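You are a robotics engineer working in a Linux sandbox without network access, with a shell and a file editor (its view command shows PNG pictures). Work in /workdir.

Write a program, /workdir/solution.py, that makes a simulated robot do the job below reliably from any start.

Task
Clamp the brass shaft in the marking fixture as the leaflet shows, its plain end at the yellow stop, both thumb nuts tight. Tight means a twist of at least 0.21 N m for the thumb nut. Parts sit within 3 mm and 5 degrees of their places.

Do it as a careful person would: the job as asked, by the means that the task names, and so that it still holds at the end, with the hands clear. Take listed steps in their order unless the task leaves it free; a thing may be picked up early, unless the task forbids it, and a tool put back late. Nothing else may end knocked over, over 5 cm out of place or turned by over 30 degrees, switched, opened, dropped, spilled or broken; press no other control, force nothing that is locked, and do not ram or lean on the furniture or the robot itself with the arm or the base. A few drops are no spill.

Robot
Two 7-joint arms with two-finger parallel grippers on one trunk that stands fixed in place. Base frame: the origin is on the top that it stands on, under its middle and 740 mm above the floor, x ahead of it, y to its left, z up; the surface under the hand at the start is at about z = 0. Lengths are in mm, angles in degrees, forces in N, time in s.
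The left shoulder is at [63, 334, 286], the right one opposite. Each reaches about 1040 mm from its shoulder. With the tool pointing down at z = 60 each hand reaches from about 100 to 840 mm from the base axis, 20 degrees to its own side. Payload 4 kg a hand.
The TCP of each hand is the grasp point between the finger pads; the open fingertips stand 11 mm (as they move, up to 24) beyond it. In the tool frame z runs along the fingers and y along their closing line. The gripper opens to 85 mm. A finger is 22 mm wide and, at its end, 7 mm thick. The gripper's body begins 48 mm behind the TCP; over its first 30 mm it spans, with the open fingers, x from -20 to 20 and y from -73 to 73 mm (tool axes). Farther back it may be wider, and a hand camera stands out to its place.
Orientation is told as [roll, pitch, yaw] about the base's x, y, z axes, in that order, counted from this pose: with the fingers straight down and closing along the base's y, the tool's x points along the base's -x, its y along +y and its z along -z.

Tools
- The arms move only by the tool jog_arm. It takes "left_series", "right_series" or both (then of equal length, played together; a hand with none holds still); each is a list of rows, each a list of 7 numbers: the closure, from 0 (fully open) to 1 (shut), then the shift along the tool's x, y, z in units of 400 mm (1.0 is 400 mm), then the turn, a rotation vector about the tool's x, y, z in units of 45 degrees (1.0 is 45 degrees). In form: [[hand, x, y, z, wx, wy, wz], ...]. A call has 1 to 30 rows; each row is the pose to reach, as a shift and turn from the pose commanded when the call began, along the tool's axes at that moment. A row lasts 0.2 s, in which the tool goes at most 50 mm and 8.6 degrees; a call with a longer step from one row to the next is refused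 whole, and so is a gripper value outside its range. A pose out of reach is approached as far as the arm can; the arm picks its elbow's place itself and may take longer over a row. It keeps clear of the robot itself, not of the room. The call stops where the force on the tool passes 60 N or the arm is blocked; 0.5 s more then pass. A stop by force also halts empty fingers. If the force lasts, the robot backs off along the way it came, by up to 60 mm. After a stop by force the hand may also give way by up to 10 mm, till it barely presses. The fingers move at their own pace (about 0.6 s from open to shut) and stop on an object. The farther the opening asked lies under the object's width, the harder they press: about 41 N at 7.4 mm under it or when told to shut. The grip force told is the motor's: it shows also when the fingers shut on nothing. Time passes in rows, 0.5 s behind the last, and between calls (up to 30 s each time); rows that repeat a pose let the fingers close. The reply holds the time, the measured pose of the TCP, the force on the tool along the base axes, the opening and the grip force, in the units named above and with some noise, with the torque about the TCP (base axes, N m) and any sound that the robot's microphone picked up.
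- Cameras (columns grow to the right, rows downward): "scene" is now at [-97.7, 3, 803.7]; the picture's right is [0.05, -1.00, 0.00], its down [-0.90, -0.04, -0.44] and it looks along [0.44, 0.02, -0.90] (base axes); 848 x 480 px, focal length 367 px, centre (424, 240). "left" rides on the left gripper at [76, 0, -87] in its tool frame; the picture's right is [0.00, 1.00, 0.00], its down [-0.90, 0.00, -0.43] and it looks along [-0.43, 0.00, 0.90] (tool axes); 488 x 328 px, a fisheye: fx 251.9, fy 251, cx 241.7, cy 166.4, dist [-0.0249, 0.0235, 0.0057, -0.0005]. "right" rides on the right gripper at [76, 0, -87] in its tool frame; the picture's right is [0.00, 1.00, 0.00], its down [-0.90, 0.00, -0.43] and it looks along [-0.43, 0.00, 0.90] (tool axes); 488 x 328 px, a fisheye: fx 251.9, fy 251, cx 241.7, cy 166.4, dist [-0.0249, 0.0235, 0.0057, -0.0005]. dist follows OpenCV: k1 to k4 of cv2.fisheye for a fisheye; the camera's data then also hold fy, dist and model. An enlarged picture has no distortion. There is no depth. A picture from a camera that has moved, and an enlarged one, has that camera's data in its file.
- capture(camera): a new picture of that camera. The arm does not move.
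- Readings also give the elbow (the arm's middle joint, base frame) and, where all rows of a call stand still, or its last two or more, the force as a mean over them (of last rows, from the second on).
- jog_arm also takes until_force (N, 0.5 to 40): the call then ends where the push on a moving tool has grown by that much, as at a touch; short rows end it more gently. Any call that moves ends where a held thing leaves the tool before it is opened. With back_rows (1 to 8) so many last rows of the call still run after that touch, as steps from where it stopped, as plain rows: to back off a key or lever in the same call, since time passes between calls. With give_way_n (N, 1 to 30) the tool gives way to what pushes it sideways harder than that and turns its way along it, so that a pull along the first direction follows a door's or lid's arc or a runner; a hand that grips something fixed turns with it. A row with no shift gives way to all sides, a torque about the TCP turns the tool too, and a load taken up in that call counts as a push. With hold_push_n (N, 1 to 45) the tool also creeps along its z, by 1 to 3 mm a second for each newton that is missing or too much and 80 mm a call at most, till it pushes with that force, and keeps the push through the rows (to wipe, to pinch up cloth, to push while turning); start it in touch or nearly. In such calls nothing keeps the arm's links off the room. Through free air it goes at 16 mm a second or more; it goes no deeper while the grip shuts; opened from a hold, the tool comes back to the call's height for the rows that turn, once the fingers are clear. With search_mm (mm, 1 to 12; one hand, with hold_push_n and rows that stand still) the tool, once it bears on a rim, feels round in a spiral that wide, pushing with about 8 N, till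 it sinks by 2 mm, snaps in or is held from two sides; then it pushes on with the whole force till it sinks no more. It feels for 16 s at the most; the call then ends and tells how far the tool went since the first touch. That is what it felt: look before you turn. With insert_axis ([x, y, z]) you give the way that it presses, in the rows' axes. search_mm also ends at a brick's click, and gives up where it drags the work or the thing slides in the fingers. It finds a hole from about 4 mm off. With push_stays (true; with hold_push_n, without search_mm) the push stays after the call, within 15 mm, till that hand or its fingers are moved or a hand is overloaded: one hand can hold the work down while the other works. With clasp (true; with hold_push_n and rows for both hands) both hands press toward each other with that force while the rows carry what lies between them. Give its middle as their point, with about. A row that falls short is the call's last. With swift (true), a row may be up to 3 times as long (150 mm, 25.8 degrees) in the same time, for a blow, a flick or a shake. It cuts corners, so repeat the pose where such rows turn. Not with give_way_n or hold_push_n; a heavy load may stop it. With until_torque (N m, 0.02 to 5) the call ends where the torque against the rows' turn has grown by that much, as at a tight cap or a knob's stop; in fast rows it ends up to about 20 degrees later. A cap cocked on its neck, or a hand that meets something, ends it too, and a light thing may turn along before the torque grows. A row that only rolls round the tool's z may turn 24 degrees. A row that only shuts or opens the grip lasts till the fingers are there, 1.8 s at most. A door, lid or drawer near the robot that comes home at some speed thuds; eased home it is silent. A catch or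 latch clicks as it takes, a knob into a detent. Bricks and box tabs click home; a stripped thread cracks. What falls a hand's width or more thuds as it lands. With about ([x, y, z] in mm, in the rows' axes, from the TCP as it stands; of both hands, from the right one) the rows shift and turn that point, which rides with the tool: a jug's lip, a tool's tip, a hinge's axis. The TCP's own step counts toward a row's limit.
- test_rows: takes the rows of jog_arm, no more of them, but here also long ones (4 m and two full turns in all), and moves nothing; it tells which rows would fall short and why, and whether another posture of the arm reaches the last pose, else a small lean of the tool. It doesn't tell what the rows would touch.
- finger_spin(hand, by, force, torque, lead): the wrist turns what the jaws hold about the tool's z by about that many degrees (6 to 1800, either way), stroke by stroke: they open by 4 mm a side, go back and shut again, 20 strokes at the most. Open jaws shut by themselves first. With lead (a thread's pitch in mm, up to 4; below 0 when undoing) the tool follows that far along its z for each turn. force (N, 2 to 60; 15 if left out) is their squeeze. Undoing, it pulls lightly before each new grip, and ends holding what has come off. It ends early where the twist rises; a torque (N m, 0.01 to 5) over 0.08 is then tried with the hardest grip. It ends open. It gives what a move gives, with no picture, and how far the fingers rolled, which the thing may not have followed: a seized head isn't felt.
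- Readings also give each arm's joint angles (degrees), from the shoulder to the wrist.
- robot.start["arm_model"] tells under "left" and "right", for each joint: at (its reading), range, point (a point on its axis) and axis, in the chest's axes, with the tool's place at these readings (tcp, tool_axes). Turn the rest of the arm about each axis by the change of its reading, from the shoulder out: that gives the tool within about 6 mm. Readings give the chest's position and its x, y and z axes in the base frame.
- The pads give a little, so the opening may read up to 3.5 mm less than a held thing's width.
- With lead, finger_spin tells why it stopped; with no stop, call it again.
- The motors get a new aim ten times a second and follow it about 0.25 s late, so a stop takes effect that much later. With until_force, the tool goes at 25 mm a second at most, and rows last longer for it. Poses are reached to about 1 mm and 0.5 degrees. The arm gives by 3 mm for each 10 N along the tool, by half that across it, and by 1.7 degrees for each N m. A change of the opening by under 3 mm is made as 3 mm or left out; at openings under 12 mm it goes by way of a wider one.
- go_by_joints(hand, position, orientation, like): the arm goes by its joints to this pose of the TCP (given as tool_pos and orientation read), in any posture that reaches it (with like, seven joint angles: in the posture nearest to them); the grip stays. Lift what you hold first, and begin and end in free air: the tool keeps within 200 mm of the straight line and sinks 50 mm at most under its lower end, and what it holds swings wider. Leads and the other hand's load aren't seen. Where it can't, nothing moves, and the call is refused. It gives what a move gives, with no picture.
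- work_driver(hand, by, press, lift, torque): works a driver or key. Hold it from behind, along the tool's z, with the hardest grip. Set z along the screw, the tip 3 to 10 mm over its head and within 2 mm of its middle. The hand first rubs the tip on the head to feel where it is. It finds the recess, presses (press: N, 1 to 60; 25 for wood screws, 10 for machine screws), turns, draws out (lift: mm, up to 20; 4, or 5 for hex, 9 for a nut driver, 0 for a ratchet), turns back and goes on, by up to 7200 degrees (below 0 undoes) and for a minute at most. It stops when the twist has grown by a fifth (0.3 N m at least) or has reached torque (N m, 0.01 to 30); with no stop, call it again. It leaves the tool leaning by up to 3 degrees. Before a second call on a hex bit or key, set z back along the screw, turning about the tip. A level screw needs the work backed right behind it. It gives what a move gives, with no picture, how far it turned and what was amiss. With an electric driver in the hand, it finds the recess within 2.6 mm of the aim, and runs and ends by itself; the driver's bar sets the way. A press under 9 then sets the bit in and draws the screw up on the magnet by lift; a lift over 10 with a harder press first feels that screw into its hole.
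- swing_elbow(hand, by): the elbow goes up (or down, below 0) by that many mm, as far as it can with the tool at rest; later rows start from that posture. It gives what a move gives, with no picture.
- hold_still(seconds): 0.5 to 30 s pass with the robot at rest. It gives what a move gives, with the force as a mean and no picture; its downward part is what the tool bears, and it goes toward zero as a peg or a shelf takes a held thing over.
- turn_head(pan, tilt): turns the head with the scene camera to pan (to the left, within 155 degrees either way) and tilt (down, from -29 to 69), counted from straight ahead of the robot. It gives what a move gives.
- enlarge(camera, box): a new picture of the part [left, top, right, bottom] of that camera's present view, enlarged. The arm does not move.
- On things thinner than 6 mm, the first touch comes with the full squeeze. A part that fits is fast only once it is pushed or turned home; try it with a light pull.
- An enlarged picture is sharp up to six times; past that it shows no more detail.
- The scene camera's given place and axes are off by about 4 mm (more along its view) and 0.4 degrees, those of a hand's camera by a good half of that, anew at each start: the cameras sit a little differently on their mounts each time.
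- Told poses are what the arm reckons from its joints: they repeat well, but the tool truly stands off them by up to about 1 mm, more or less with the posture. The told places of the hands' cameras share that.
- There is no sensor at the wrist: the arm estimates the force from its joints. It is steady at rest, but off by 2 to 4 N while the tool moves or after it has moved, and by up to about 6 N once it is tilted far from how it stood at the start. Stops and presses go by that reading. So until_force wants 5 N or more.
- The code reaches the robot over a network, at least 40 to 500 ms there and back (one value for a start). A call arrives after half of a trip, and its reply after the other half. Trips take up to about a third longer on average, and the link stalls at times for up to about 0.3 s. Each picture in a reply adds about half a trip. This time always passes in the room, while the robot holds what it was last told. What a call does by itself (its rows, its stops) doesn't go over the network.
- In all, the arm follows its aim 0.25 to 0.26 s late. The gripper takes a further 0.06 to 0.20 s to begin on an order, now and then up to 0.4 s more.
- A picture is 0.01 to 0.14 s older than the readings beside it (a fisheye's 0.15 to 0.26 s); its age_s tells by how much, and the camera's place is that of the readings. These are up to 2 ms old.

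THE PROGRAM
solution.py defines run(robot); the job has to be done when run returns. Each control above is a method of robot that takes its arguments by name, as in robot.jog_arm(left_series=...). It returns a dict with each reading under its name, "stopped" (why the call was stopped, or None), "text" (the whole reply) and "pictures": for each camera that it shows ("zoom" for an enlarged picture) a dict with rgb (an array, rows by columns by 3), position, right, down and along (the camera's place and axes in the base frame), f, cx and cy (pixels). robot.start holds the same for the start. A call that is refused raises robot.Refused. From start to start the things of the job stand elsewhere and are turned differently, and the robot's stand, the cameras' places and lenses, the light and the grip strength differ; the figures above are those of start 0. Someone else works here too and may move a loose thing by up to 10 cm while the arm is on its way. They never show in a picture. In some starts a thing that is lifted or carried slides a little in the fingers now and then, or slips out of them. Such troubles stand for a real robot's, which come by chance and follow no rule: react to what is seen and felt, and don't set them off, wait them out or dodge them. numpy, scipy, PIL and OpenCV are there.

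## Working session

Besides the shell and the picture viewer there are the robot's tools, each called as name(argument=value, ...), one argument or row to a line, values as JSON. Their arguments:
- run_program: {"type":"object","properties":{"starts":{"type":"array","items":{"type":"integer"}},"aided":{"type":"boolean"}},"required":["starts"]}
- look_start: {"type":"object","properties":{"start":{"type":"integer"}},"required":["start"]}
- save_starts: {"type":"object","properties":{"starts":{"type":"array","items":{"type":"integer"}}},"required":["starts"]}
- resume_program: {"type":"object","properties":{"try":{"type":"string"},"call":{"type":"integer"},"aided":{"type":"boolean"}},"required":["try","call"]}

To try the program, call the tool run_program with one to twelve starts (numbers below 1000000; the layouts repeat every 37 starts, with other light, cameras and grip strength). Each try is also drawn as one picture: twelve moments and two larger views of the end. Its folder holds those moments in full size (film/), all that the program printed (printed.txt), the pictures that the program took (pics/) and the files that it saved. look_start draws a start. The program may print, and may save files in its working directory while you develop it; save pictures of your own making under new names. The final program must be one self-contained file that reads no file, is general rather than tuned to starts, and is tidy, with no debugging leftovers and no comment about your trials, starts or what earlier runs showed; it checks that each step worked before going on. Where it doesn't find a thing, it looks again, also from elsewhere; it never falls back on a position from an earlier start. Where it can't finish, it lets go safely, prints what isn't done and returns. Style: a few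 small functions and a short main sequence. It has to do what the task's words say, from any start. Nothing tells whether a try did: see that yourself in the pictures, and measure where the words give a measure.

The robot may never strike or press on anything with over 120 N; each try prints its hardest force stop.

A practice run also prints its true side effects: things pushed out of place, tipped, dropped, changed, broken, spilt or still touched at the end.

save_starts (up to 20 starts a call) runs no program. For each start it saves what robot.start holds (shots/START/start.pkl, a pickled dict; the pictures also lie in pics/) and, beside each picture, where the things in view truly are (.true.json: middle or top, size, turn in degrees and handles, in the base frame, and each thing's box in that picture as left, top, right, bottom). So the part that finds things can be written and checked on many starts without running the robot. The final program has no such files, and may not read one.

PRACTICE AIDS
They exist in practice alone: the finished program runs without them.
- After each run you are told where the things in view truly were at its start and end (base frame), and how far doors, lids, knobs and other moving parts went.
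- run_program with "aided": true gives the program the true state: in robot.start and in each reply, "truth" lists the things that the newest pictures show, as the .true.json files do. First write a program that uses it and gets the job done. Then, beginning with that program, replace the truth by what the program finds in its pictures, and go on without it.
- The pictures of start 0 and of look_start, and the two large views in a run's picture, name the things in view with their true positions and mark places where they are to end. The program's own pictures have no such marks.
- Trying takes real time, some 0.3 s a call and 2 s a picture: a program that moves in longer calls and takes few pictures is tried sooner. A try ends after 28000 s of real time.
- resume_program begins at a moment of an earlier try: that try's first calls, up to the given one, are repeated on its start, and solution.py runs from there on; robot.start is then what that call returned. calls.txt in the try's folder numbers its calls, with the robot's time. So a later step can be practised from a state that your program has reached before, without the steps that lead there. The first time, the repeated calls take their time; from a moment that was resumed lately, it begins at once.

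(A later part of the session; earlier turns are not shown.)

```bash
cd /workdir && cat src/d_things.py src/e_hand.py src/f_arm.py
```

```text
# ---------------------------------------------------------------- the things of the job

def slab(x, y, low, high):
    return [(x[0], low), (x[1], low), (x[1], high), (x[0], high)], y


def pinned(shape, *xs):
    for x in xs:
        shape.rod([x, 0, -10], [x, 0, 0], 4, (1, None))
    return shape


def bored(shape, height, radius):
    return shape.hole([0, 0, height], Z, radius).hole([0, 0, 0], -Z, radius)


def plate_shape():
    shape = Shape().prism(*slab((-62.5, 62.5), (-100, 100), -14, 0)).prism(*slab((-62.5, 62.5), (-116.5, 116.5), -18, -14))
    for x, y in itertools.product((-37.5, -12.5, 12.5, 37.5), range(-75, 76, 25)):
        if (x, abs(y)) != (12.5, 50):
            shape.hole([x, y, 0], Z, 4.25)
    for x, y in itertools.product((-45, 45), (-108.5, 108.5)):
        shape.hole([x, y, -13], Z, 4.7)
    return shape.rod([4.5, -50, 0], [4.5, -50, 77], 4, (None, 1)).rod([4.5, 50, 0], [4.5, 50, 77], 4, (None, 1))


def add_trays(shape):
    shape.prism(*slab((-62.5, 68.5), (156.5, 333.5), -18, -2)).prism(*slab((-75, 55), (-367, -152), -18, -12))
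    for y in (-176, -232, -288, -344):
        shape.rod([-50, y, -12], [-50, y, -2.5], 7).rod([-50, y, -2.5], [-50, y, 10], 3.7)
    for y in (-217, -307):
        shape.prism([(5, -12), (35, -12), (35, -1), (20, -12 + 0.1), (5, -1)], (y - 5, y + 5), 0.5, [(0, 3, 4), (1, 2, 3)])
    return shape


PLATE, TRAYS, BOTH = plate_shape(), add_trays(Shape(5)), add_trays(plate_shape())       # from the middle of the plate's top
PLATE_HEIGHT = 18
LEAFLET = Shape(10).prism([(0, 0), (193, 0), (96, 265)], (-210, 210))     # from the middle of its front foot


class Kind:
    """A sort of part.

    rests: how it can lie, each a tilt and the span of turns about the vertical that look different;
    faces: where it can be gripped, each a closing axis, a width and the corners of the patch that the pads touch;
    alike: the turn about its own z after which it is the same again (0 if it is round);
    seats: its poses on the plate; entry: how far it sinks from the first touch to its seat.
    """

    def __init__(self, name, colour, shape, rests, faces, alike, seats, entry):
        self.name, self.colour, self.shape, self.faces = name, colour, shape, faces
        self.alike, self.seats, self.entry = alike, seats, entry
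        self.rests, self.poses = [], []
        for tilt, span in rests:
            T = pose(turn=tilt) @ pose(-shape.middle)
            self.rests.append(raised(T, -apply(T, shape.pieces)[..., 2].min()))
            self.poses += [pose(turn=Z * a) @ self.rests[-1] for a in np.arange(0, span, 200 / shape.size)]

    def levelled(self, T):
        """The pose, set level about the part's middle if it nearly is."""
        ups = [s * axis for axis in T[:3, :3].T for s in (1, -1)] if self.alike else [
            T[:3, 2], -T[:3, 2], unit(Z - T[:3, 2] * T[2, 2])]
        up, middle = max(ups, key=lambda way: way[2]), apply(T, self.shape.middle)
        tilt = angle(up, Z)
        return pose(middle, unit(np.cross(up, Z)) * tilt) @ pose(-middle) @ T if tilt < 100 / self.shape.size ** 1.1 else T

    def misfit(self, T, seat):
        """How far the pose is from the seat, in shares of what is allowed (3 mm, 5 degrees)."""
        turn = turns(self.twins(T), seat).min() if self.alike else angle(T[:3, 2], seat[:3, 2])
        return max(dist(apply(T, self.shape.middle), apply(seat, self.shape.middle)) / 3, turn / 5)

    def twins(self, T):
        """The poses that can't be told from this one; of a round part, some with a level y axis."""
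        if not self.alike:
            T = frame(T[:3, 3], np.cross(Z, T[:3, 2]) if abs(T[2, 2]) < 0.9999 else Y, T[:3, 2])
        return np.array([T @ pose(turn=Z * a) for a in range(0, 360, self.alike or 15)])


def pair(x, z):
    return [pose([x, y, z]) for y in (-50, 50)]


UP, OVER, SIDE, END = (0, 0, 0), (180, 0, 0), (90, 0, 0), (0, 90, 0)
BLOCK_RESTS = [(UP, 180), (SIDE, 360), (END, 360), (OVER, 180)]
VEE_OUTLINE = [(-20, 0), (20, 0), (20, 30.5), (16, 30.5), (0, 14.5), (-16, 30.5), (-20, 30.5)]

STOP = Kind("end stop", "yellow", pinned(Shape().prism(*slab((-20, 20), (-10, 10), 0, 40.5), 1.0), -12.5, 12.5), BLOCK_RESTS,
            [(X, 40, (0, -9, 1), (0, 9, 39.5)), (Y, 20, (-19, 0, 1), (19, 0, 39.5))], 180, [pose([-25, -75, 0])], 10)
VEE = Kind("vee block", "blue", pinned(Shape().prism(VEE_OUTLINE, (-10, 10), 0.7, [(0, 1, 2, 3, 4), (0, 1, 4, 5, 6)]), -12.5, 12.5),
           BLOCK_RESTS, [(X, 40, (0, -9.5, 1), (0, 9.5, 30)), (Y, 20, (-19, 0, 1), (19, 0, 17))], 180, pair(-25, 0), 10)
POST = Kind("heel post", "black", pinned(Shape(1.5).rod([0, 0, 0], [0, 0, 43.5], 9, (1, 1)), 0), [(UP, 1), (SIDE, 360), (OVER, 1)],
            [(Y, 18, (0, 0, 1), (0, 0, 42.5))], 0, pair(37.5, 0), 10)
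SHAFT = Kind("shaft", "yellow", Shape().rod([0, 0, 0], [0, 0, 126], 12, (0.8, 0.8)).rod([0, 0, 126], [0, 0, 147.5], 7.5, (None, 0.8)),
             [(SIDE, 360)], [(Y, 24, (0, 0, 58), (0, 0, 78))], 0, [pose([-25, -65, 31.5], -90 * X)], 21)
STRAP = Kind("strap", "red", bored(Shape().prism([(-38, 0), (43, 0), (43, 15), (-20, 15), (-38, 6)], (-11, 11)), 15, 5),
             [(UP, 360), (SIDE, 360), ((-90, 0, 0), 360), (OVER, 360)],
             [(Y, 22, (-20, 0, 0.5), (30, 0, 14.5)), (Z, 15, (-20, -10.5, 7.5), (30, 10.5, 7.5))], 360, pair(4.5, 43.5), 33.5)
WASHER = Kind("washer", "grey", bored(Shape(1.2).rod([0, 0, 0], [0, 0, 5], 11, (0.3, 0.3)), 5, 4.9), [(UP, 1), ((25, 0, 0), 360)],
              [(Y, 22, (0, 0, 0.3), (0, 0, 4.7))], 0, pair(4.5, 58.5), 18.5)
NUT = Kind("thumb nut", "black", bored(Shape(1.2).rod([0, 0, 4], [0, 0, 15], 13.8, (0.5, 0.5)).rod([0, 0, 0], [0, 0, 4], 9, (0.3, None)), 15, 4.3),
           [(UP, 1), (SIDE, 360), (OVER, 1), ((25, 0, 0), 360)], [(Y, 28, (0, 0, 4.5), (0, 0, 14.5))], 0, pair(4.5, 63.5), 13.5)
KINDS = [STOP, VEE, POST, SHAFT, STRAP, WASHER, NUT]        # in the leaflet's order


# ---------------------------------------------------------------- finding things

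SURE, LIKELY = 0.6, 0.38      # scores


def outline_scores(view, shape, T, anchor, spots):
    """How well the shape's outline would lie on edges with its anchor moved to each of these pixels."""
    _, u, normals, weights = (a[::max(1, len(a) // 70)] for a in view.expect(shape, T, anywhere=True))
    x, y = np.round(u - view.project(anchor)).astype(int).T
    direction = np.round(np.arctan2(normals[:, 1], normals[:, 0]) * 8 / np.pi).astype(int) % 8
    _, rows, columns = view.edge_maps.shape
    index = ((direction * rows + y) * columns + x)[:, None] + spots @ [1, columns]
    return np.float32(weights / weights.sum()) @ view.edge_maps.take(index, mode="clip")


def spots_of(view, colour, half, gap):
    """Pixels, about a gap apart, round which a square of this half width (mm) mostly has the colour."""
    grain = view.T[2, 3] / view.f
    stride, side = max(1, round(gap / grain)), 2 * round(half / grain) + 1
    maybe, sure = (cv2.blur(f(view.colours[colour]), (side, side))[::stride, ::stride] for f in (np.ceil, np.floor))
    return np.argwhere((maybe > 0.5) & (sure > 0.1))[:, ::-1] * stride


def find_plate(view):
    """The plate's pose; the trays beside it tell its two ends apart."""
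    spots = spots_of(view, "grey", 50, 2)
    guesses = []
    for turn in range(-90, 90, 2):
        T = pose([*view.on_level(np.median(spots, axis=0), PLATE_HEIGHT)], Z * turn)
        scores = outline_scores(view, PLATE, T, T[:3, 3], spots)
        guesses.append((scores.max(), turn, *view.on_level(spots[scores.argmax()], PLATE_HEIGHT)))
    fits = [fit([view], PLATE, pose(at, Z * (turn + half)), [10, 10, 0.1, 0.1, 0.1, 5], (6, 4, 3, 2, 1))
            for _, turn, *at in sorted(guesses)[-4:] for half in (0, 180)]
    return max(fits, key=lambda T: agreement(view, BOTH, T))


def find_mat(view):
    """The corners of the green mat."""
    green = cv2.morphologyEx(view.colours["green"].astype(np.uint8), cv2.MORPH_OPEN, np.ones((41, 41)))
    return view.on_level(cv2.convexHull(cv2.findNonZero(green))[:, 0], 0)[:, :2]


def on_mat(mat, places, margin=0.0):
    planes = ConvexHull(mat).equations
    return (places[..., :2] @ planes[:, :2].T + planes[:, 2] < -margin).all(axis=-1)


def find_leaflet(view, plate, mat):
    """The pose of the leaflet that stands behind the plate, from the two corners of its foot."""
    paper = cv2.morphologyEx(np.uint8(view.colours["grey"] > 0), cv2.MORPH_OPEN, np.ones((7, 7)))
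    places = view.on_level(np.argwhere(paper[::2, ::2])[:, ::-1] * 2, 0)
    places = places[on_mat(mat, places, 10) & view.shows(places)]
    x, y, _ = apply(inv(plate), places).T
    left, right = (places[np.argmax(np.where((x > 110) & (np.abs(y) < 420), side * y - 1.5 * x, -1e6))] for side in (1, -1))
    return fit([view], LEAFLET, frame((left + right) / 2, left - right, Z), [10, 10, 0.1, 0.1, 0.1, 3], (10, 6, 4, 2))


def search(view, kind, ground, wanted):
    """Poses, with their scores, at which the picture shows parts of this kind; wanted picks the places to search."""
    spots = spots_of(view, kind.colour, 7, 1.5)
    spots = spots[wanted(view.on_level(spots, 15))]
    spots = spots[view.shows(view.on_level(spots, 22))]
    if not len(spots):
        return []
    places = view.on_level(spots, 15)
    scores = np.zeros((len(kind.poses), len(spots)), np.float32)

    def put(rest, spot):
        height = apply(rest, kind.shape.middle)[2]
        level = ground(view.on_level(spot, height + 8))
        return pose(view.on_level(spot, level + height) - Z * height) @ rest
    cells = np.unique((places[:, :2] - places[:, :2].min(axis=0)) // (view.T[2, 3] / 7), axis=0, return_inverse=True)[1].ravel()
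    for cell, (i, rest) in itertools.product(np.unique(cells), enumerate(kind.poses)):
        T = put(rest, spots[cells == cell].mean(axis=0))
        scores[i, cells == cell] = outline_scores(view, kind.shape, T, apply(T, kind.shape.middle), spots[cells == cell])
    found = []
    while len(found) < 10 and scores.max() > 0.3 and sum(score > SURE for score, _ in found) <= len(kind.seats):
        away = dist(places, places[scores.max(axis=0).argmax()])
        near = np.where(away < 0.7 * kind.shape.size, scores, 0)
        tried = []
        for i in np.argsort(-near.max(axis=1)):
            alike = [j for j in tried if kind.poses[i][2, :3] @ kind.poses[j][2, :3] > 0.999]
            if len(alike) < 2 and all(abs(turn_of(kind.poses[i] @ inv(kind.poses[j]))[2]) > 40 for j in alike):
                tried.append(i)
        fits = [fit([view], kind.shape, put(kind.poses[i], spots[near[i].argmax()]), [5, 5, 5, 4, 4, 10], (4, 3, 3, 2, 2, 1, 1))
                for i in tried if near[i].max() > 0.7 * near.max()]
        found.append(max(((belief(view, kind, T), T) for T in fits), key=lambda f: f[0]))
        scores[:, away < max(13, 0.7 * kind.shape.size)] = 0
    return found


def belief(view, kind, T):
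    """How well the picture bears out a part at this pose; what is mostly out of sight or lies oddly counts for less."""
    edges, share = agreement(view, kind.shape, T), view.share(kind.shape, T)
    maybe, sure, beyond = view.filling(kind.shape, T, kind.colour)
    filled = min(1, maybe / 0.85) ** 2 * min(1, sure / 0.25)
    score = edges * filled if kind is WASHER else (0.3 + 0.7 * edges) * filled * (1 - beyond)
    return score * min(1, share / 0.6) * (1 if T[2, 2] > 0.98 or kind is SHAFT else 0.94)


# ---------------------------------------------------------------- the robot's shape

WRIST = 310         # from the TCP back to the wrist joint
CAMERA = frame([76, 0, -87], [-0.903, 0, -0.429], [-0.429, 0, 0.903])      # in the tool frame
TRUNK = Shape(20).rod([0, 0, 0], [0, 0, 65], 53).box([-40, -29, 0], [74, 29, 122]).solid(
    [(x + dx, y, z) for x, z in ((5, 122), (-70, 480)) for dx in (-30, 18) for y in (-20, 20)])
STAND = Shape(20).rod([0, 0, 0], [0, 0, 345], 53).box([-64, -42, 0], [0, 42, 85])


def fingertip(opening):
    """How far the fingertips stand beyond the TCP."""
    return np.sqrt(57.15 ** 2 - (opening / 2 - 4.7) ** 2) - 32.5


@functools.cache
def fingers(opening):
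    shape, y, z = Shape(), opening / 2, fingertip(opening)
    for s in (-1, 1):
        shape.box([-11, s * y, z - 37.5], [11, s * (y + 7), z])
        shape.box([-7.5, s * (y + 7), z - 42], [7.5, s * (y + 13.5), z - 7])
    return shape


def pad_shape(opening):
    """The two finger pads, exactly enough to gauge a camera on them."""
    shape, y, z = Shape(1), opening / 2 + 0.1, fingertip(opening)
    corner = [(6 + 5 * np.cos(a), z - 5 + 5 * np.sin(a)) for a in np.radians(range(0, 91, 15))]
    for s in (-1, 1):
        shape.prism([(-11, z - 37.5), (11, z - 37.5)] + corner + [(-x, h) for x, h in corner[::-1]], sorted((s * y, s * (y + 6.6))), 0)
        shape.edge(steps([11, s * (y + 1.6), z - 37.5], [11, s * (y + 1.6), z - 5], 1), Z, X, X, 0)
        shape.box([-13, s * (y + 1.6), z - 60], [9, s * (y + 14), z - 20])
    return shape


@functools.cache
def palm(opening):
    """The hand from the fingers' joints up to the wrist."""
    shape, y, z = Shape(gap=20), opening / 2, fingertip(opening)
    knuckle = (y + 24, z - 53)
    links = [((y + 8, z - 45), knuckle, 14), (knuckle, (62, -72 - opening / 4), 14), ((y + 7, z - 60), (12.7, -80), 19)]
    for s, (a, b, half) in itertools.product((-1, 1), links):
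        shape.solid([(x, s * (p[0] + dy), p[1] + dz) for p in (a, b) for x in (-half, half)
                     for dy, dz in ((-7.5, 0), (7.5, 0), (0, -7.5), (0, 7.5))])
    shape.solid([(x, s * dy, dz) for x in (-19, 19) for s in (-1, 1) for dy, dz in ((20, -48), (42, -84), (38, -104))])
    shape.solid([(x, dy, dz) for dy in (-13, 13) for x, dz in ((64, -95), (87, -85), (98, -107), (75, -118), (38, -126))])
    shape.box([-54, -13, -122], [-30, 13, -84]).box([33, -46, -171], [79, 46, -137])
    return shape.rod([0, 0, -200], [0, 0, -102], 38)


@functools.cache
def hand(shut, wide):
    """The hand's convex pieces as it moves between two openings, and how much to thicken each for safety."""
    pieces = np.concatenate([fingers(shut).pieces[:, :12], fingers(wide).pieces[:, :12]], axis=1)
    wrist = Shape(50).rod([0, 0, -WRIST - 45], [0, 0, -200], 46)
    pieces = np.vstack([pieces, palm(wide).pieces, wrist.pieces])
    return pieces, np.r_[np.zeros(4), np.full(6, 1.0), np.full(len(pieces) - 10, 4.0)]


def beads(capsules, count=7):
    """Capsules as rows of balls: x, y, z, radius."""
    return np.vstack([np.column_stack([np.linspace(a, b, count), np.full(count, r)]) for a, b, r in capsules])


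def gap_between(balls, others):
    return (dist(balls[:, None, :3], others[:, :3]) - balls[:, None, 3] - others[:, 3]).min()


# ---------------------------------------------------------------- the arms

class Trouble(Exception):
    """A step did not go as planned."""


def stride(A, B):
    return max(dist(A[:3, 3], B[:3, 3]) / 44, turns(A, B) / 7.5)


def line(A, B, step=44.0):
    """Poses from A (left out) straight to B, each a row's length at most from the one before."""
    turn, count = turn_of(inv(A) @ B), int(max(stride(A, B), dist(A[:3, 3], B[:3, 3]) / step)) + 1
    return [pose((B[:3, 3] - A[:3, 3]) * t) @ A @ pose(turn=turn * t) for t in np.arange(1, count + 1) / count]


class Linkage:
    """The model of one arm. Angles and poses may come in stacks."""

    def __init__(self, model, chest):
        self.zero, self.range = np.array(model["at"]), np.array(model["range"])
        self.points, self.axes = np.array(model["point"]) + chest, unit(np.array(model["axis"]))
        self.tool = frame(model["tcp"] + chest, *np.array(model["tool_axes"])[1:])
        self.foot = self.points[0] * [1, 1, 0]

    def chain(self, q):
        """The tool's pose and the joints' points and axes at these angles."""
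        turns = Rotation.from_rotvec((self.axes * (q - self.zero)[..., None]).reshape(-1, 3), degrees=True)
        T, points, axes = np.tile(np.eye(4), (*q.shape[:-1], 1, 1)), [], []
        for turn, point, axis in zip(np.moveaxis(turns.as_matrix().reshape(*q.shape, 3, 3), -3, 0), self.points, self.axes):
            points.append(T[..., :3, :3] @ point + T[..., :3, 3])
            axes.append(T[..., :3, :3] @ axis)
            T[..., :3, :3] = T[..., :3, :3] @ turn
            T[..., :3, 3] = points[-1] - T[..., :3, :3] @ point
        return T @ self.tool, np.stack(points, axis=-2), np.stack(axes, axis=-2)

    def toward(self, q, goal, lift=0.0):
        """One least step of the joints to the goal, raising the elbow a little if asked; and the miss before it."""
        T, points, axes = self.chain(q)
        Jt = np.concatenate([np.cross(axes, T[..., None, :3, 3] - points) / 300, axes], axis=-1)
        J = Jt.swapaxes(-1, -2)
        turn = Rotation.from_matrix(goal[..., :3, :3] @ T[..., :3, :3].swapaxes(-1, -2)).as_rotvec()
        miss = np.concatenate([(goal - T)[..., :3, 3] / 300, turn], axis=-1)[..., None]
        up = lift * np.cross(axes, points[..., 3:4, :] - points)[..., 2:] / 300 * (np.arange(7) < 3)[:, None]
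        change = (up + Jt @ np.linalg.solve(J @ Jt + 1e-4 * np.eye(6), miss - J @ up))[..., 0]
        return q + np.degrees(change) / np.maximum(1, np.abs(change).max(axis=-1, keepdims=True) / 0.7), dist(miss[..., 0], 0) * 300

    def spare(self, q):
        """How far the angles are from the nearest limit, in shares of the least that a planned pose must have."""
        room = np.minimum(q - self.range[:, 0], self.range[:, 1] - q) / [10, 10, 10, 2, 10, 6, 15]
        return np.minimum(room.min(axis=-1), (q[..., 3] - 8) / 28)

    def posture(self, T):
        """The angles, elbow up, at which the tool has this pose, and their spare (0 if it is out of reach)."""
        x, y, _ = np.moveaxis(T[..., :3, 3] - WRIST * T[..., :3, 2] - self.foot, -1, 0)
        bearing, heading = np.degrees(np.arctan2(y, x)), np.degrees(np.arctan2(T[..., 0, 1], -T[..., 1, 1]))
        q = np.tile([0, 25, 0, 95, 0, 60, 0.0], (*T.shape[:-2], 1))
        q[..., 0], q[..., 6] = bearing * self.axes[0, 2], ((heading - bearing + 180) % 360 - 180) * self.axes[6, 2]
        for lift in [0] * 3 + [0.5] * 4 + [0] * 2:
            q, miss = self.toward(q, T, lift)
        return q, self.spare(q) * (miss < 1.5)

    def track(self, q, path):
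        """The postures in which the arm would follow the path, or None if it can't."""
        postures = []
        for goal in path:
            for _ in range(3):
                q, miss = self.toward(q, goal)
            if miss > 3 or self.spare(q) < 0.25:
                return None
            postures.append(q)
        return postures

    def polar(self, T, q):
        """A tool pose as the wrist's radius and bearing from the stand, the TCP's height, a lean (two angles) and a roll."""
        x, y, _ = apply(T, -WRIST * Z) - self.foot
        bearing = np.degrees(np.arctan2(y, x))
        T = pose(turn=-bearing * Z) @ T
        lean = unit(np.cross(-Z, T[:3, 2])) * angle(-Z, T[:3, 2])
        across = pose(turn=-lean) @ T[:, 0]
        roll = np.degrees(np.arctan2(across[1], across[0]))
        return np.array([np.hypot(x, y), bearing, T[2, 3], *lean[:2], roll + 360 * round((q[6] * self.axes[6, 2] - roll) / 360)])

    def from_polar(self, c):
        T = pose(self.foot, c[1] * Z) @ pose(c[0] * X, [c[3], c[4], 0]) @ pose(turn=c[5] * Z) @ pose(-WRIST * Z, 180 * X)
        return raised(T, c[2] - T[2, 3])

    def arc(self, a, b):
        """Poses from one polar pose (left out) round the stand to another."""
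        rough = [self.from_polar(c) for c in np.linspace(a, b, 7)]
        count = int(6.2 * max(map(stride, rough, rough[1:]))) + 1
        return [self.from_polar(c) for c in np.linspace(a, b, count + 1)[1:]]

    def limbs(self, q):
        """Balls that fill the upper arm, the forearm and the hand."""
        T, p, _ = self.chain(q)
        return beads([(p[1], p[3], 52), (p[3], p[5], 48), (p[5], apply(T, [0, 0, -110]), 44), (apply(T, [70, 0, -120]), T[:3, 3], 40)])


class Arm(Linkage):
    """One arm with its latest readings and its plain moves."""

    def __init__(self, robot, side):
        super().__init__(robot.start["arm_model"][side], np.array(robot.start["chest position"]))
        self.robot, self.side, self.opening, self.mount = robot, side, 85, np.eye(4)
        self.parking = self.from_polar([250, 66 * np.sign(self.foot[1]), 330, 0, 0, 0])
        self.parked = self.limbs(self.posture(self.parking)[0])
        self.note(robot.start)

    def note(self, reply):
        self.T = pose(reply[self.side + "_tool_pos"])
        self.T[:3, :3] = Rotation.from_euler("xyz", reply[self.side + "_orientation"], degrees=True).as_matrix() * [-1, 1, -1]
        self.q, self.width = np.array(reply[self.side + "_joint angles"]), reply[self.side + "_grip_width"]
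        self.force = np.array(reply[self.side + "_ft_force"])
        return reply

    def in_the_way(self):
        """The arm's shapes with their poses, as they hide things from a camera."""
        p, opening = self.chain(self.q)[1], round(self.width)
        limbs = Shape(100).rod(p[1], p[3], 62).rod(p[3], p[5], 55)
        return [(STAND, pose(self.foot)), (limbs, np.eye(4)), (palm(opening), self.T), (fingers(opening), self.T)]

    def picture(self, point, radius):
        """An enlarged picture of what lies within the radius of the point."""
        lens, way = self.robot.start["pictures"][self.side], apply(inv(self.T @ CAMERA), point)
        middle = [lens["cx"], lens["cy"]] + lens["f"] * unit(way[:2]) * np.radians(angle(way, Z))
        side = int(np.clip(2 * lens["f"] * np.arctan2(radius, dist(way, 0)), 82, 300))
        low = np.clip(middle - side / 2, 0, np.array(np.shape(lens["rgb"])[1::-1]) - side).astype(int)
        return self.robot.enlarge(camera=self.side, box=[*low.tolist(), *(low + side).tolist()])["pictures"]["zoom"]

    def jog(self, path, **options):
        """Follows the poses, one a row; gives why it was stopped, or None."""
        for part in (path[i:i + 30] for i in range(0, len(path), 30)):
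            shifts = [inv(self.T) @ T for T in part]
            rows = [[1 - self.opening / 85, *(D[:3, 3] / 400).tolist(), *(turn_of(D) / 45).tolist()] for D in shifts]
            reply = self.note(self.robot.jog_arm(**{self.side + "_series": rows}, **options))
            if reply["stopped"]:
                return reply["stopped"]
        return None

    def go(self, path):
        stopped = self.jog(path)
        if stopped or stride(self.T, path[-1]) > 0.3:
            raise Trouble(f"the {self.side} arm did not arrive ({stopped})")

    def settle(self, goal):
        """Goes straight to the goal and takes out what error is left."""
        for _ in range(4):
            if dist(goal[:2, 3], self.T[:2, 3]) > 0.3 or stride(self.T, goal) > 0.07:
                self.go(line(self.T, goal))

    def lower(self, height, force=8, step=5.0):
        """Goes straight down to this height or until it touches something; gives the way that is left."""
        self.jog(line(self.T, raised(self.T, height - self.T[2, 3]), step), until_force=force)
        return self.T[2, 3] - height

    def lift(self, by, step=15.0):
        self.go(line(self.T, raised(self.T, by), step))

    def set_opening(self, opening):
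        self.opening = opening
        self.jog([self.T])

    def rest(self):
        self.note(self.robot.hold_still(seconds=0.5))

    def raise_elbow(self):
        best, spare = self.posture(self.T)
        if not spare or self.chain(best)[1][3, 2] - self.chain(self.q)[1][3, 2] > 8:
            self.note(self.robot.swing_elbow(hand=self.side, by=400))
```

```bash
cd /workdir && cat src/g_bench.py src/h_plan.py
```

```text
# ---------------------------------------------------------------- the bench as it is known

WAYS = np.vstack([Z] + [[np.cos(up) * np.cos(a), np.cos(up) * np.sin(a), np.sin(up)]
                        for up, gap in zip(np.radians(range(0, 90, 15)), (5, 15, 15, 15, 30, 30)) for a in np.radians(range(0, 360, gap))])
TABLE = Shape().box([-3000, -3000, -10], [3000, 3000, 0])
TOPS = 4.0          # a gap over a top is as good as one this many times as wide beside a thing


class Room:
    """Things as they bar the way from above: each reaches down to the table."""

    def __init__(self, things):
        normals = [shape.solids[0][:, :3] @ T[:3, :3].T for shape, T in things if shape in (PLATE, LEAFLET)]
        ways = np.vstack([WAYS] + normals)
        self.ways = np.float32(ways[ways[:, 2] > -0.001].T)
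        self.ways[:, 0] *= TOPS
        self.far = np.vstack([(np.float32(apply(T, shape.pieces)) @ self.ways).max(axis=1) for shape, T in things])

    def gaps(self, pieces, pads=0.0, shifts=np.zeros((1, 3))):
        """The least gap between the things and these convex pieces, thickened by pads, for each of the shifts."""
        near = (np.float32(pieces) @ self.ways).min(axis=1) - np.float32(np.outer(pads, dist(self.ways.T, 0)))
        apart = (near[:, None] - self.far).reshape(-1, near.shape[1])
        moved = np.float32(shifts) @ self.ways
        apart = apart[(apart + moved.min(axis=0)).max(axis=1) < 20]
        return (apart + moved[:, None]).max(axis=2, initial=-1e3).min(axis=1, initial=20)


class Part:
    """A part as it was last seen, and in which picture; seat is its place in the fixture once it is there."""

    def __init__(self, kind, T, score, view=None):
        self.kind, self.T, self.score, self.view, self.seat = kind, kind.levelled(T), score, view, None

    @property
    def middle(self):
        return apply(self.T, self.kind.shape.middle)

    @property
    def thing(self):
        return self.kind.shape, self.T

    def behind(self, other):
        """Whether the other part, of a like colour, would have hidden this one in its picture."""
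        if self.kind.colour != other.kind.colour and {self.kind.colour, other.kind.colour} != {"grey", "black"}:
            return False
        return other.kind.shape.hides(apply(inv(other.T), [self.middle]), apply(inv(other.T), self.view.T[:3, 3]), -1.0)[0]

    def under(self, other, T=None):
        """Whether the other part is in the way of lifting this one, or of lowering it to the pose T."""
        return Room([other.thing]).gaps(apply(self.T if T is None else T, self.kind.shape.pieces), -3.0)[0] < 0


class Bench:
    """Where the plate, the leaflet and the parts are."""

    def __init__(self, view):
        self.plate, self.mat = find_plate(view), find_mat(view)
        self.leaflet = find_leaflet(view, self.plate, self.mat)
        self.parts = []

    def things(self, but=()):
        return [(TRUNK, np.eye(4)), (LEAFLET, self.leaflet), (PLATE, self.plate), (TRAYS, self.plate)] + [
            part.thing for part in self.parts if part not in but]

    def loose(self):
        return [part for part in self.parts if part.seat is None]

    def ground(self, place):
        """The height of the plate, a tray or the mat at this place."""
        x, y, _ = apply(inv(self.plate), place)
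        tops = [c[:, 2].max() for c in PLATE.corners[:2] + TRAYS.corners[:2] if (c.min(axis=0)[:2] < (x, y)).all() and (c.max(axis=0)[:2] > (x, y)).all()]
        return PLATE_HEIGHT + max(tops, default=-PLATE_HEIGHT)

    def lacking(self, least=SURE):
        """The kinds of which not all parts have been seen that clearly."""
        return [kind for kind in KINDS if sum(p.kind is kind and p.score >= least for p in self.parts) < len(kind.seats)]

    def follow_plate(self, view, doubt=3.5):
        """Takes the plate's pose from a close picture, since the arm's own error changes with its posture."""
        view.things = view.robot + [part.thing for part in self.parts]
        plate = best_fit(view, PLATE, self.plate, [(0, -doubt, doubt)] * 2 + [[0]] * 4, [doubt, doubt, 2, 0.15, 0.15, 1], (doubt, 3, 2, 1))
        if agreement(view, PLATE, plate) < 0.25:
            return False
        self.plate = plate
        for part in self.parts:
            if part.seat is not None:
                part.T = self.plate @ part.seat
        return True

    def fixed(self):
        return self.things(but=self.parts)[:3] + [part.thing for part in self.parts if part.seat is not None]

    def filled(self, seat):
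        return any(part.seat is seat for part in self.parts)

    def review(self, view, part):
        """Takes the part's pose and score from this picture, if it shows the part well enough."""
        shape = part.kind.shape
        if view.share(shape, part.T) > 0.7 and view.grain(part.middle) < max(0.7, part.view.grain(part.middle)):
            T = fit([view], shape, part.T, [5, 5, 5, 4, 4, 10], (5, 4, 3, 2, 1, 1, 0.5))
            if part.view.grain(part.middle) < 0.7 and dist(apply(T, shape.middle), part.middle) < 6:
                T = fit([view, part.view], shape, T, [3, 3, 3, 3, 3, 5], (2, 1, 0.5, 0.5))
            part.T, part.score, part.view = part.kind.levelled(T), belief(view, part.kind, T), view

    def spot(self, view, kinds):
        """Checks the known parts against the picture, searches it for parts of these kinds and keeps the likeliest."""
        view.things = view.robot + self.fixed()
        for colour, z, low, high in (("black", 4, (0, 94), (66, 121)), ("grey", 18, (25, 38), (50, 62))):
            pixels = np.argwhere(view.colours[colour])          # the plate's flanges and printed rings look like parts
            at = np.abs(apply(inv(self.plate), view.on_level(pixels[:, ::-1], z)))[:, :2]
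            view.colours[colour][tuple(pixels[((at >= low) & (at < high)).all(axis=1)].T)] = 0.5

        def wanted(places):
            return on_mat(self.mat, places, 10) & (dist(places, view.T[:3, 3]) < 1.4 * view.f)
        for part in self.loose():
            self.review(view, part)
        found = [Part(kind, T, score - 0.02, view) for kind in kinds if not all(map(self.filled, kind.seats))
                 for score, T in search(view, kind, self.ground, wanted)]
        parts, self.parts = self.parts + found, []
        for part in sorted(parts, key=lambda p: (p.seat is None, -p.score)):
            spare = sum(p.kind is part.kind for p in self.parts) >= len(part.kind.seats)
            double = any(part.behind(other) or other.behind(part) for other in self.loose())
            if part.seat is not None or part.score > LIKELY and not spare and not double:
                self.parts.append(part)


# ---------------------------------------------------------------- planning a move

Grip = collections.namedtuple("Grip", "width T shifts costs")       # hand poses of one attitude, in the part's frame
Move = collections.namedtuple("Move", "cost arm part width start grasp goal seat")
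TOO_HARD = 11.0     # a cost


@functools.cache
def grips(kind):
    """All ways to take a part of this kind; they cost less the more the pads cover and the nearer to its middle."""
    found = []
    for axis, width, low, high in kind.faces:
        patch = np.array(list(itertools.product(*(steps(a, b, dist(low, high) / 16) for a, b in zip(low, high)))))
        centre, fine = patch.mean(axis=0), dist(low, high) / 10
        for side, a in itertools.product((1, -1) if kind.alike else (1,), np.arange(0, 360, 7.5)):
            T = frame(centre, side * axis, apply(pose(turn=axis * a), X if axis is Z else -Z))
            x, _, z = apply(inv(T), patch).T
            across = np.arange(0, x.max() + 8, 1 if kind is VEE and axis is X else 3)
            dx, dz = (g.reshape(-1, 1) for g in np.meshgrid(np.r_[across, -across[1:]], np.arange(z.min() + 2, z.max() + 9, min(fine, 3))))
            inset = np.minimum(11 - np.abs(x - dx), np.minimum(dz - z, z - dz + 37.5))
            cover = np.clip(inset / 5, 0, 1)
            good = inset.max(axis=1) > 2.5
            off = dist(cover[good] @ patch / cover[good].sum(axis=1, keepdims=True), centre)
            shifts = dx[good] * T[:3, 0] + (dz[good] - fingertip(width)) * T[:3, 2]
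            found.append(Grip(width, T, shifts, off / 20 + np.abs(dx[good, 0]) / 30 - 0.8 * np.log(cover[good].sum(axis=1) / min(len(patch), 120))))
    return found


def square(kind):
    """The grips that have the hand's axis on the part's own, so that a roll of the wrist spins it."""
    grip = next(grip for grip in grips(kind) if grip.T[2, 2] < -0.999)
    centred = dist(grip.shifts[:, :2], 0) < 0.1
    return [grip._replace(shifts=grip.shifts[centred], costs=grip.costs[centred])]


class Planner:
    """Chooses the arm, the grip and the place for the next move. After a failure, whim varies its choice."""

    def __init__(self, bench, arms):
        self.bench, self.arms, self.whim = bench, arms, np.zeros((3, 3))

    def room(self, but=()):
        return Room([(TABLE, np.eye(4))] + [(STAND, pose(arm.foot)) for arm in self.arms] + self.bench.things(but))

    def ease(self, arm, tools, margin=1.0):
        """For each tool pose, a cost that grows as it leans or nears the arm's limits, and the arm's angles there."""
        lean, cant = np.degrees(np.arccos(np.clip(-tools[..., 2, 2], -1, 1))), np.degrees(np.arcsin(np.clip(np.abs(tools[..., 2, 1]), 0, 1)))
        cost, q, fair = np.full(lean.shape, np.inf), np.zeros((*lean.shape, 7)), (lean < 63) & (cant < 31)
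        if fair.any():
            q[fair], spare = arm.posture(tools[fair])
            whim = 1 + np.sin(np.sum(tools[fair][:, :3, :3] * self.whim, axis=(1, 2)))
            cost[fair] = np.where(spare > margin, 0.8 / np.clip(spare, 0.5, 4) + (q[fair][:, 6] / 220) ** 2 + whim * self.whim.any(), np.inf)
        return cost + (lean / 42) ** 2 + (cant / 12) ** 2, q

    def limbs_clear(self, arm, q, room):
        balls = arm.limbs(q)
        other = next(other for other in self.arms if other is not arm)
        return gap_between(balls, other.parked) > 15 and room.gaps(balls[7:15, None, :3], balls[7:15, 3] + 10)[0] > 0

    def route(self, arm, goal, held):
        """A clear path to the goal: straight up, round the stand and straight down."""
        room, (pieces, pads) = self.room([held.part] if held else ()), hand(arm.opening, arm.opening)
        if held:
            load = apply(inv(held.grasp), held.part.kind.shape.pieces)
            pieces, pads = np.vstack([pieces, load]), np.r_[pads, np.zeros(len(load))]
        a, b = arm.polar(arm.T, arm.q), arm.polar(goal, arm.posture(goal)[0])
        for radius, height in itertools.product((0, 340, 270), (0, 120, 160, 210, 270, 330)):
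            ends = [np.r_[c[:2], max(c[2], height), c[3:]] for c in (a, b)]
            stops = [a, ends[0], *(np.array([radius, c[1], c[2], 0, 0, c[5]]) for c in ends if radius), ends[1], b]
            legs = [arm.arc(*two) for two in itertools.pairwise(stops)]
            path, across = sum(legs, []), slice(len(legs[0]) - 1, 1 - len(legs[-1]) or None)
            if all(room.gaps(apply(T, pieces), pads + 12)[0] > 0 for T in path[across]):
                postures = arm.track(arm.q, path)
                if postures and all(self.limbs_clear(arm, q, room) for q in postures[across]):
                    return path
        raise Trouble(f"the {arm.side} arm found no clear path")

    def viewpoints(self, arms, point, away):
        """Arms with clear poses, easy ones first and each unlike those before, whose cameras face the point from this far."""
        room, (pieces, pads) = self.room(), hand(85, 85)
        tools = np.array([pose(point, Z * a) @ pose(turn=Y * (180 + lean)) @ pose(-apply(CAMERA, Z * away))
                          for a in range(0, 360, 15) for lean in range(-45, 46, 15)])
        costs, q = map(np.array, zip(*(self.ease(arm, tools) for arm in arms)))
        while np.isfinite(costs).any():
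            i, k = np.unravel_index(costs.argmin(), costs.shape)
            costs[i, k] = np.inf
            if room.gaps(apply(tools[k], pieces), pads + 15)[0] > 0 and self.limbs_clear(arms[i], q[i, k], room):
                yield arms[i], tools[k]
                costs += 4 * np.exp(-(turns(tools, tools[k]) / 70) ** 2)

    def opening(self, move, T):
        """How far the fingers may open round the part at this pose."""
        room = self.room([move.part])
        for opening in (move.width + 16, move.width + 10, move.width + 6):
            pieces, pads = hand(move.width, opening)
            gaps = room.gaps(apply(T @ move.grasp, pieces), pads)[0]
            if gaps > 3:
                break
        return opening

    def holds(self, arm, room, grip, poses, ease, q, limit, margin):
        """For each of the grip's shifts, the least cost of holding the part at one of the poses, and that pose's number."""
        table = np.full((len(poses), len(grip.shifts)), np.inf)
        for i in np.argsort(ease)[:24]:
            if ease[i] < limit and self.limbs_clear(arm, q[i], room):
                pieces, pads = hand(grip.width, grip.width + 6)
                gaps = room.gaps(apply(poses[i] @ grip.T, pieces), pads, grip.shifts @ poses[i, :3, :3].T)
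                table[i] = ease[i] + np.where(gaps > 2.6 * margin - 2, 2 / np.maximum(gaps, 0.6), np.inf)
        return table.min(axis=0), table.argmin(axis=0)

    def best(self, part, goals, extra, choice, arms, room, starts):
        """The cheapest move of the part from one of the starts (none if it is in the hand) to one of the goals, or None."""
        options, attitudes, margin = [], np.array([grip.T for grip in choice])[:, None], 1.0 if len(starts) else 0.5
        for arm in arms:
            take, at_start = self.ease(arm, starts @ attitudes)
            take += np.minimum(turns(starts @ attitudes, arm.T) / 60, 0.4)
            usable = np.flatnonzero(np.isfinite(take.min(axis=1)) if len(starts) else [True])
            put, at_goal = self.ease(arm, goals @ attitudes[usable], margin)
            put += np.minimum(turns(goals @ attitudes[usable], arm.T) / 30, 1.5) * (not len(starts))
            for i, ease, q in zip(usable, put + extra, at_goal):
                ends = [(goals, ease, q), (starts, take[i], at_start[i])][:1 + bool(len(starts))]
                options.append((choice[i].costs.min() + sum(end[1].min() for end in ends), arm, choice[i], ends))
        move, limit = None, TOO_HARD + np.min(extra)
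        for bound, arm, grip, ends in sorted(options, key=lambda option: option[0]):
            if bound < limit:
                costs, which = zip(*(self.holds(arm, room, grip, *end, end[1].min() + limit - bound, margin) for end in ends))
                total = grip.costs + sum(costs)
                if total.min() < limit:
                    k, limit = total.argmin(), total.min()
                    move = Move(limit, arm, part, grip.width, ends[-1][0][which[-1][k]], pose(grip.shifts[k]) @ grip.T, goals[which[0][k]], None)
        return move

    def to_seat(self, part, seat, but=(), held=None):
        """The best move of the part to the seat; held is the move by which it came into the hand, if it is there."""
        kind, goal = part.kind, self.bench.plate @ seat
        if any(part.under(other, T) for other in self.bench.parts if other is not part and other not in but
               for T in [goal] + [part.T] * (held is None) if other.seat is None or T is not goal):
            return None
        move = self.best(part, kind.twins(goal), 0, *self.ways(part, held, square if kind is NUT else grips, but))
        return move and move._replace(seat=seat)

    def aside(self, part, held=None):
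        """The best move of the part to a free spot on the mat, as nearly upright as can be."""
        kind = part.kind
        if held is None and any(part.under(other) for other in self.bench.parts if other is not part):
            return None
        rests = [(T, 0.06 * abs(angle(rest[:3, 2], Z) - angle(kind.seats[0][:3, 2], Z))) for rest in kind.rests
                 if round(rest[2, 2], 3) in (-1, 0, 1) for T in kind.twins(rest)[::12]]
        options = [(pose(spot, Z * a) @ T, cost + far) for spot, far in self.spots(part) for T, cost in rests for a in range(0, 360, 30)]
        return self.best(part, *map(np.array, zip(*options)), *self.ways(part, held, grips)) if options else None

    def ways(self, part, held, choose, but=()):
        room = self.room([part, *but])
        if held is None:
            return choose(part.kind), self.arms, room, part.kind.twins(part.T)
        return [Grip(held.width, held.grasp, np.zeros((1, 3)), np.zeros(1))], [held.arm], room, np.zeros((0, 4, 4))

    def spots(self, part):
        """A few free places on the mat, with their costs, from which an arm can well take the part to the plate."""
        grid = np.array(list(itertools.product(range(100, 560, 20), range(-600, 600, 20), [0])))
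        middle, room = self.bench.plate[:3, 3], Room(self.bench.things([part]))
        handy = np.any([(np.abs(dist(grid, arm.foot) - 465) < 175) & (abs(dist(middle, arm.foot) - 490) < 190) for arm in self.arms], axis=0)
        grid = grid[handy & on_mat(self.bench.mat, grid, 60)]
        wide, narrow = (room.gaps(np.zeros((1, 1, 3)), part.kind.shape.size + margin, grid) > 0 for margin in (70, 30))
        costs = np.where(wide, 0, np.where(narrow, 0.7, np.inf)) + (dist(grid, middle) + dist(grid, part.T[:3, 3])) / 1000
        found = []
        while len(found) < 4 and np.isfinite(costs).any():
            found.append((grid[costs.argmin()], costs.min()))
            costs[dist(grid, found[-1][0]) < 130] = np.inf
        return found

    def next_move(self, kind, seat):
        """The move that fills the seat, or else one that makes room or brings a part into a better position for it."""
        loose = self.bench.loose()
        parts, target = [part for part in loose if part.kind is kind], (self.bench.plate @ seat)[:3, 3]
        moves = [self.to_seat(part, seat) for part in parts]
        for part in parts * (not any(moves)):
            def away(other):
                return min(dist(other.T[:3, 3], place) for place in (target, part.T[:3, 3])) - other.kind.shape.size
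            near = sorted((other for other in self.bench.parts if other is not part and other in loose and away(other) < 90), key=away)
            blocker = next((other for i, other in enumerate(near) if self.to_seat(part, seat, near[:i + 1])), None)
            moves.append(blocker and self.aside(blocker) or self.aside(part) or next(filter(None, map(self.aside, near)), None))
        if not any(moves):
            raise Trouble(f"no way was found to bring the {kind.name} to its place")
        return min(filter(None, moves), key=lambda move: move.cost)
```

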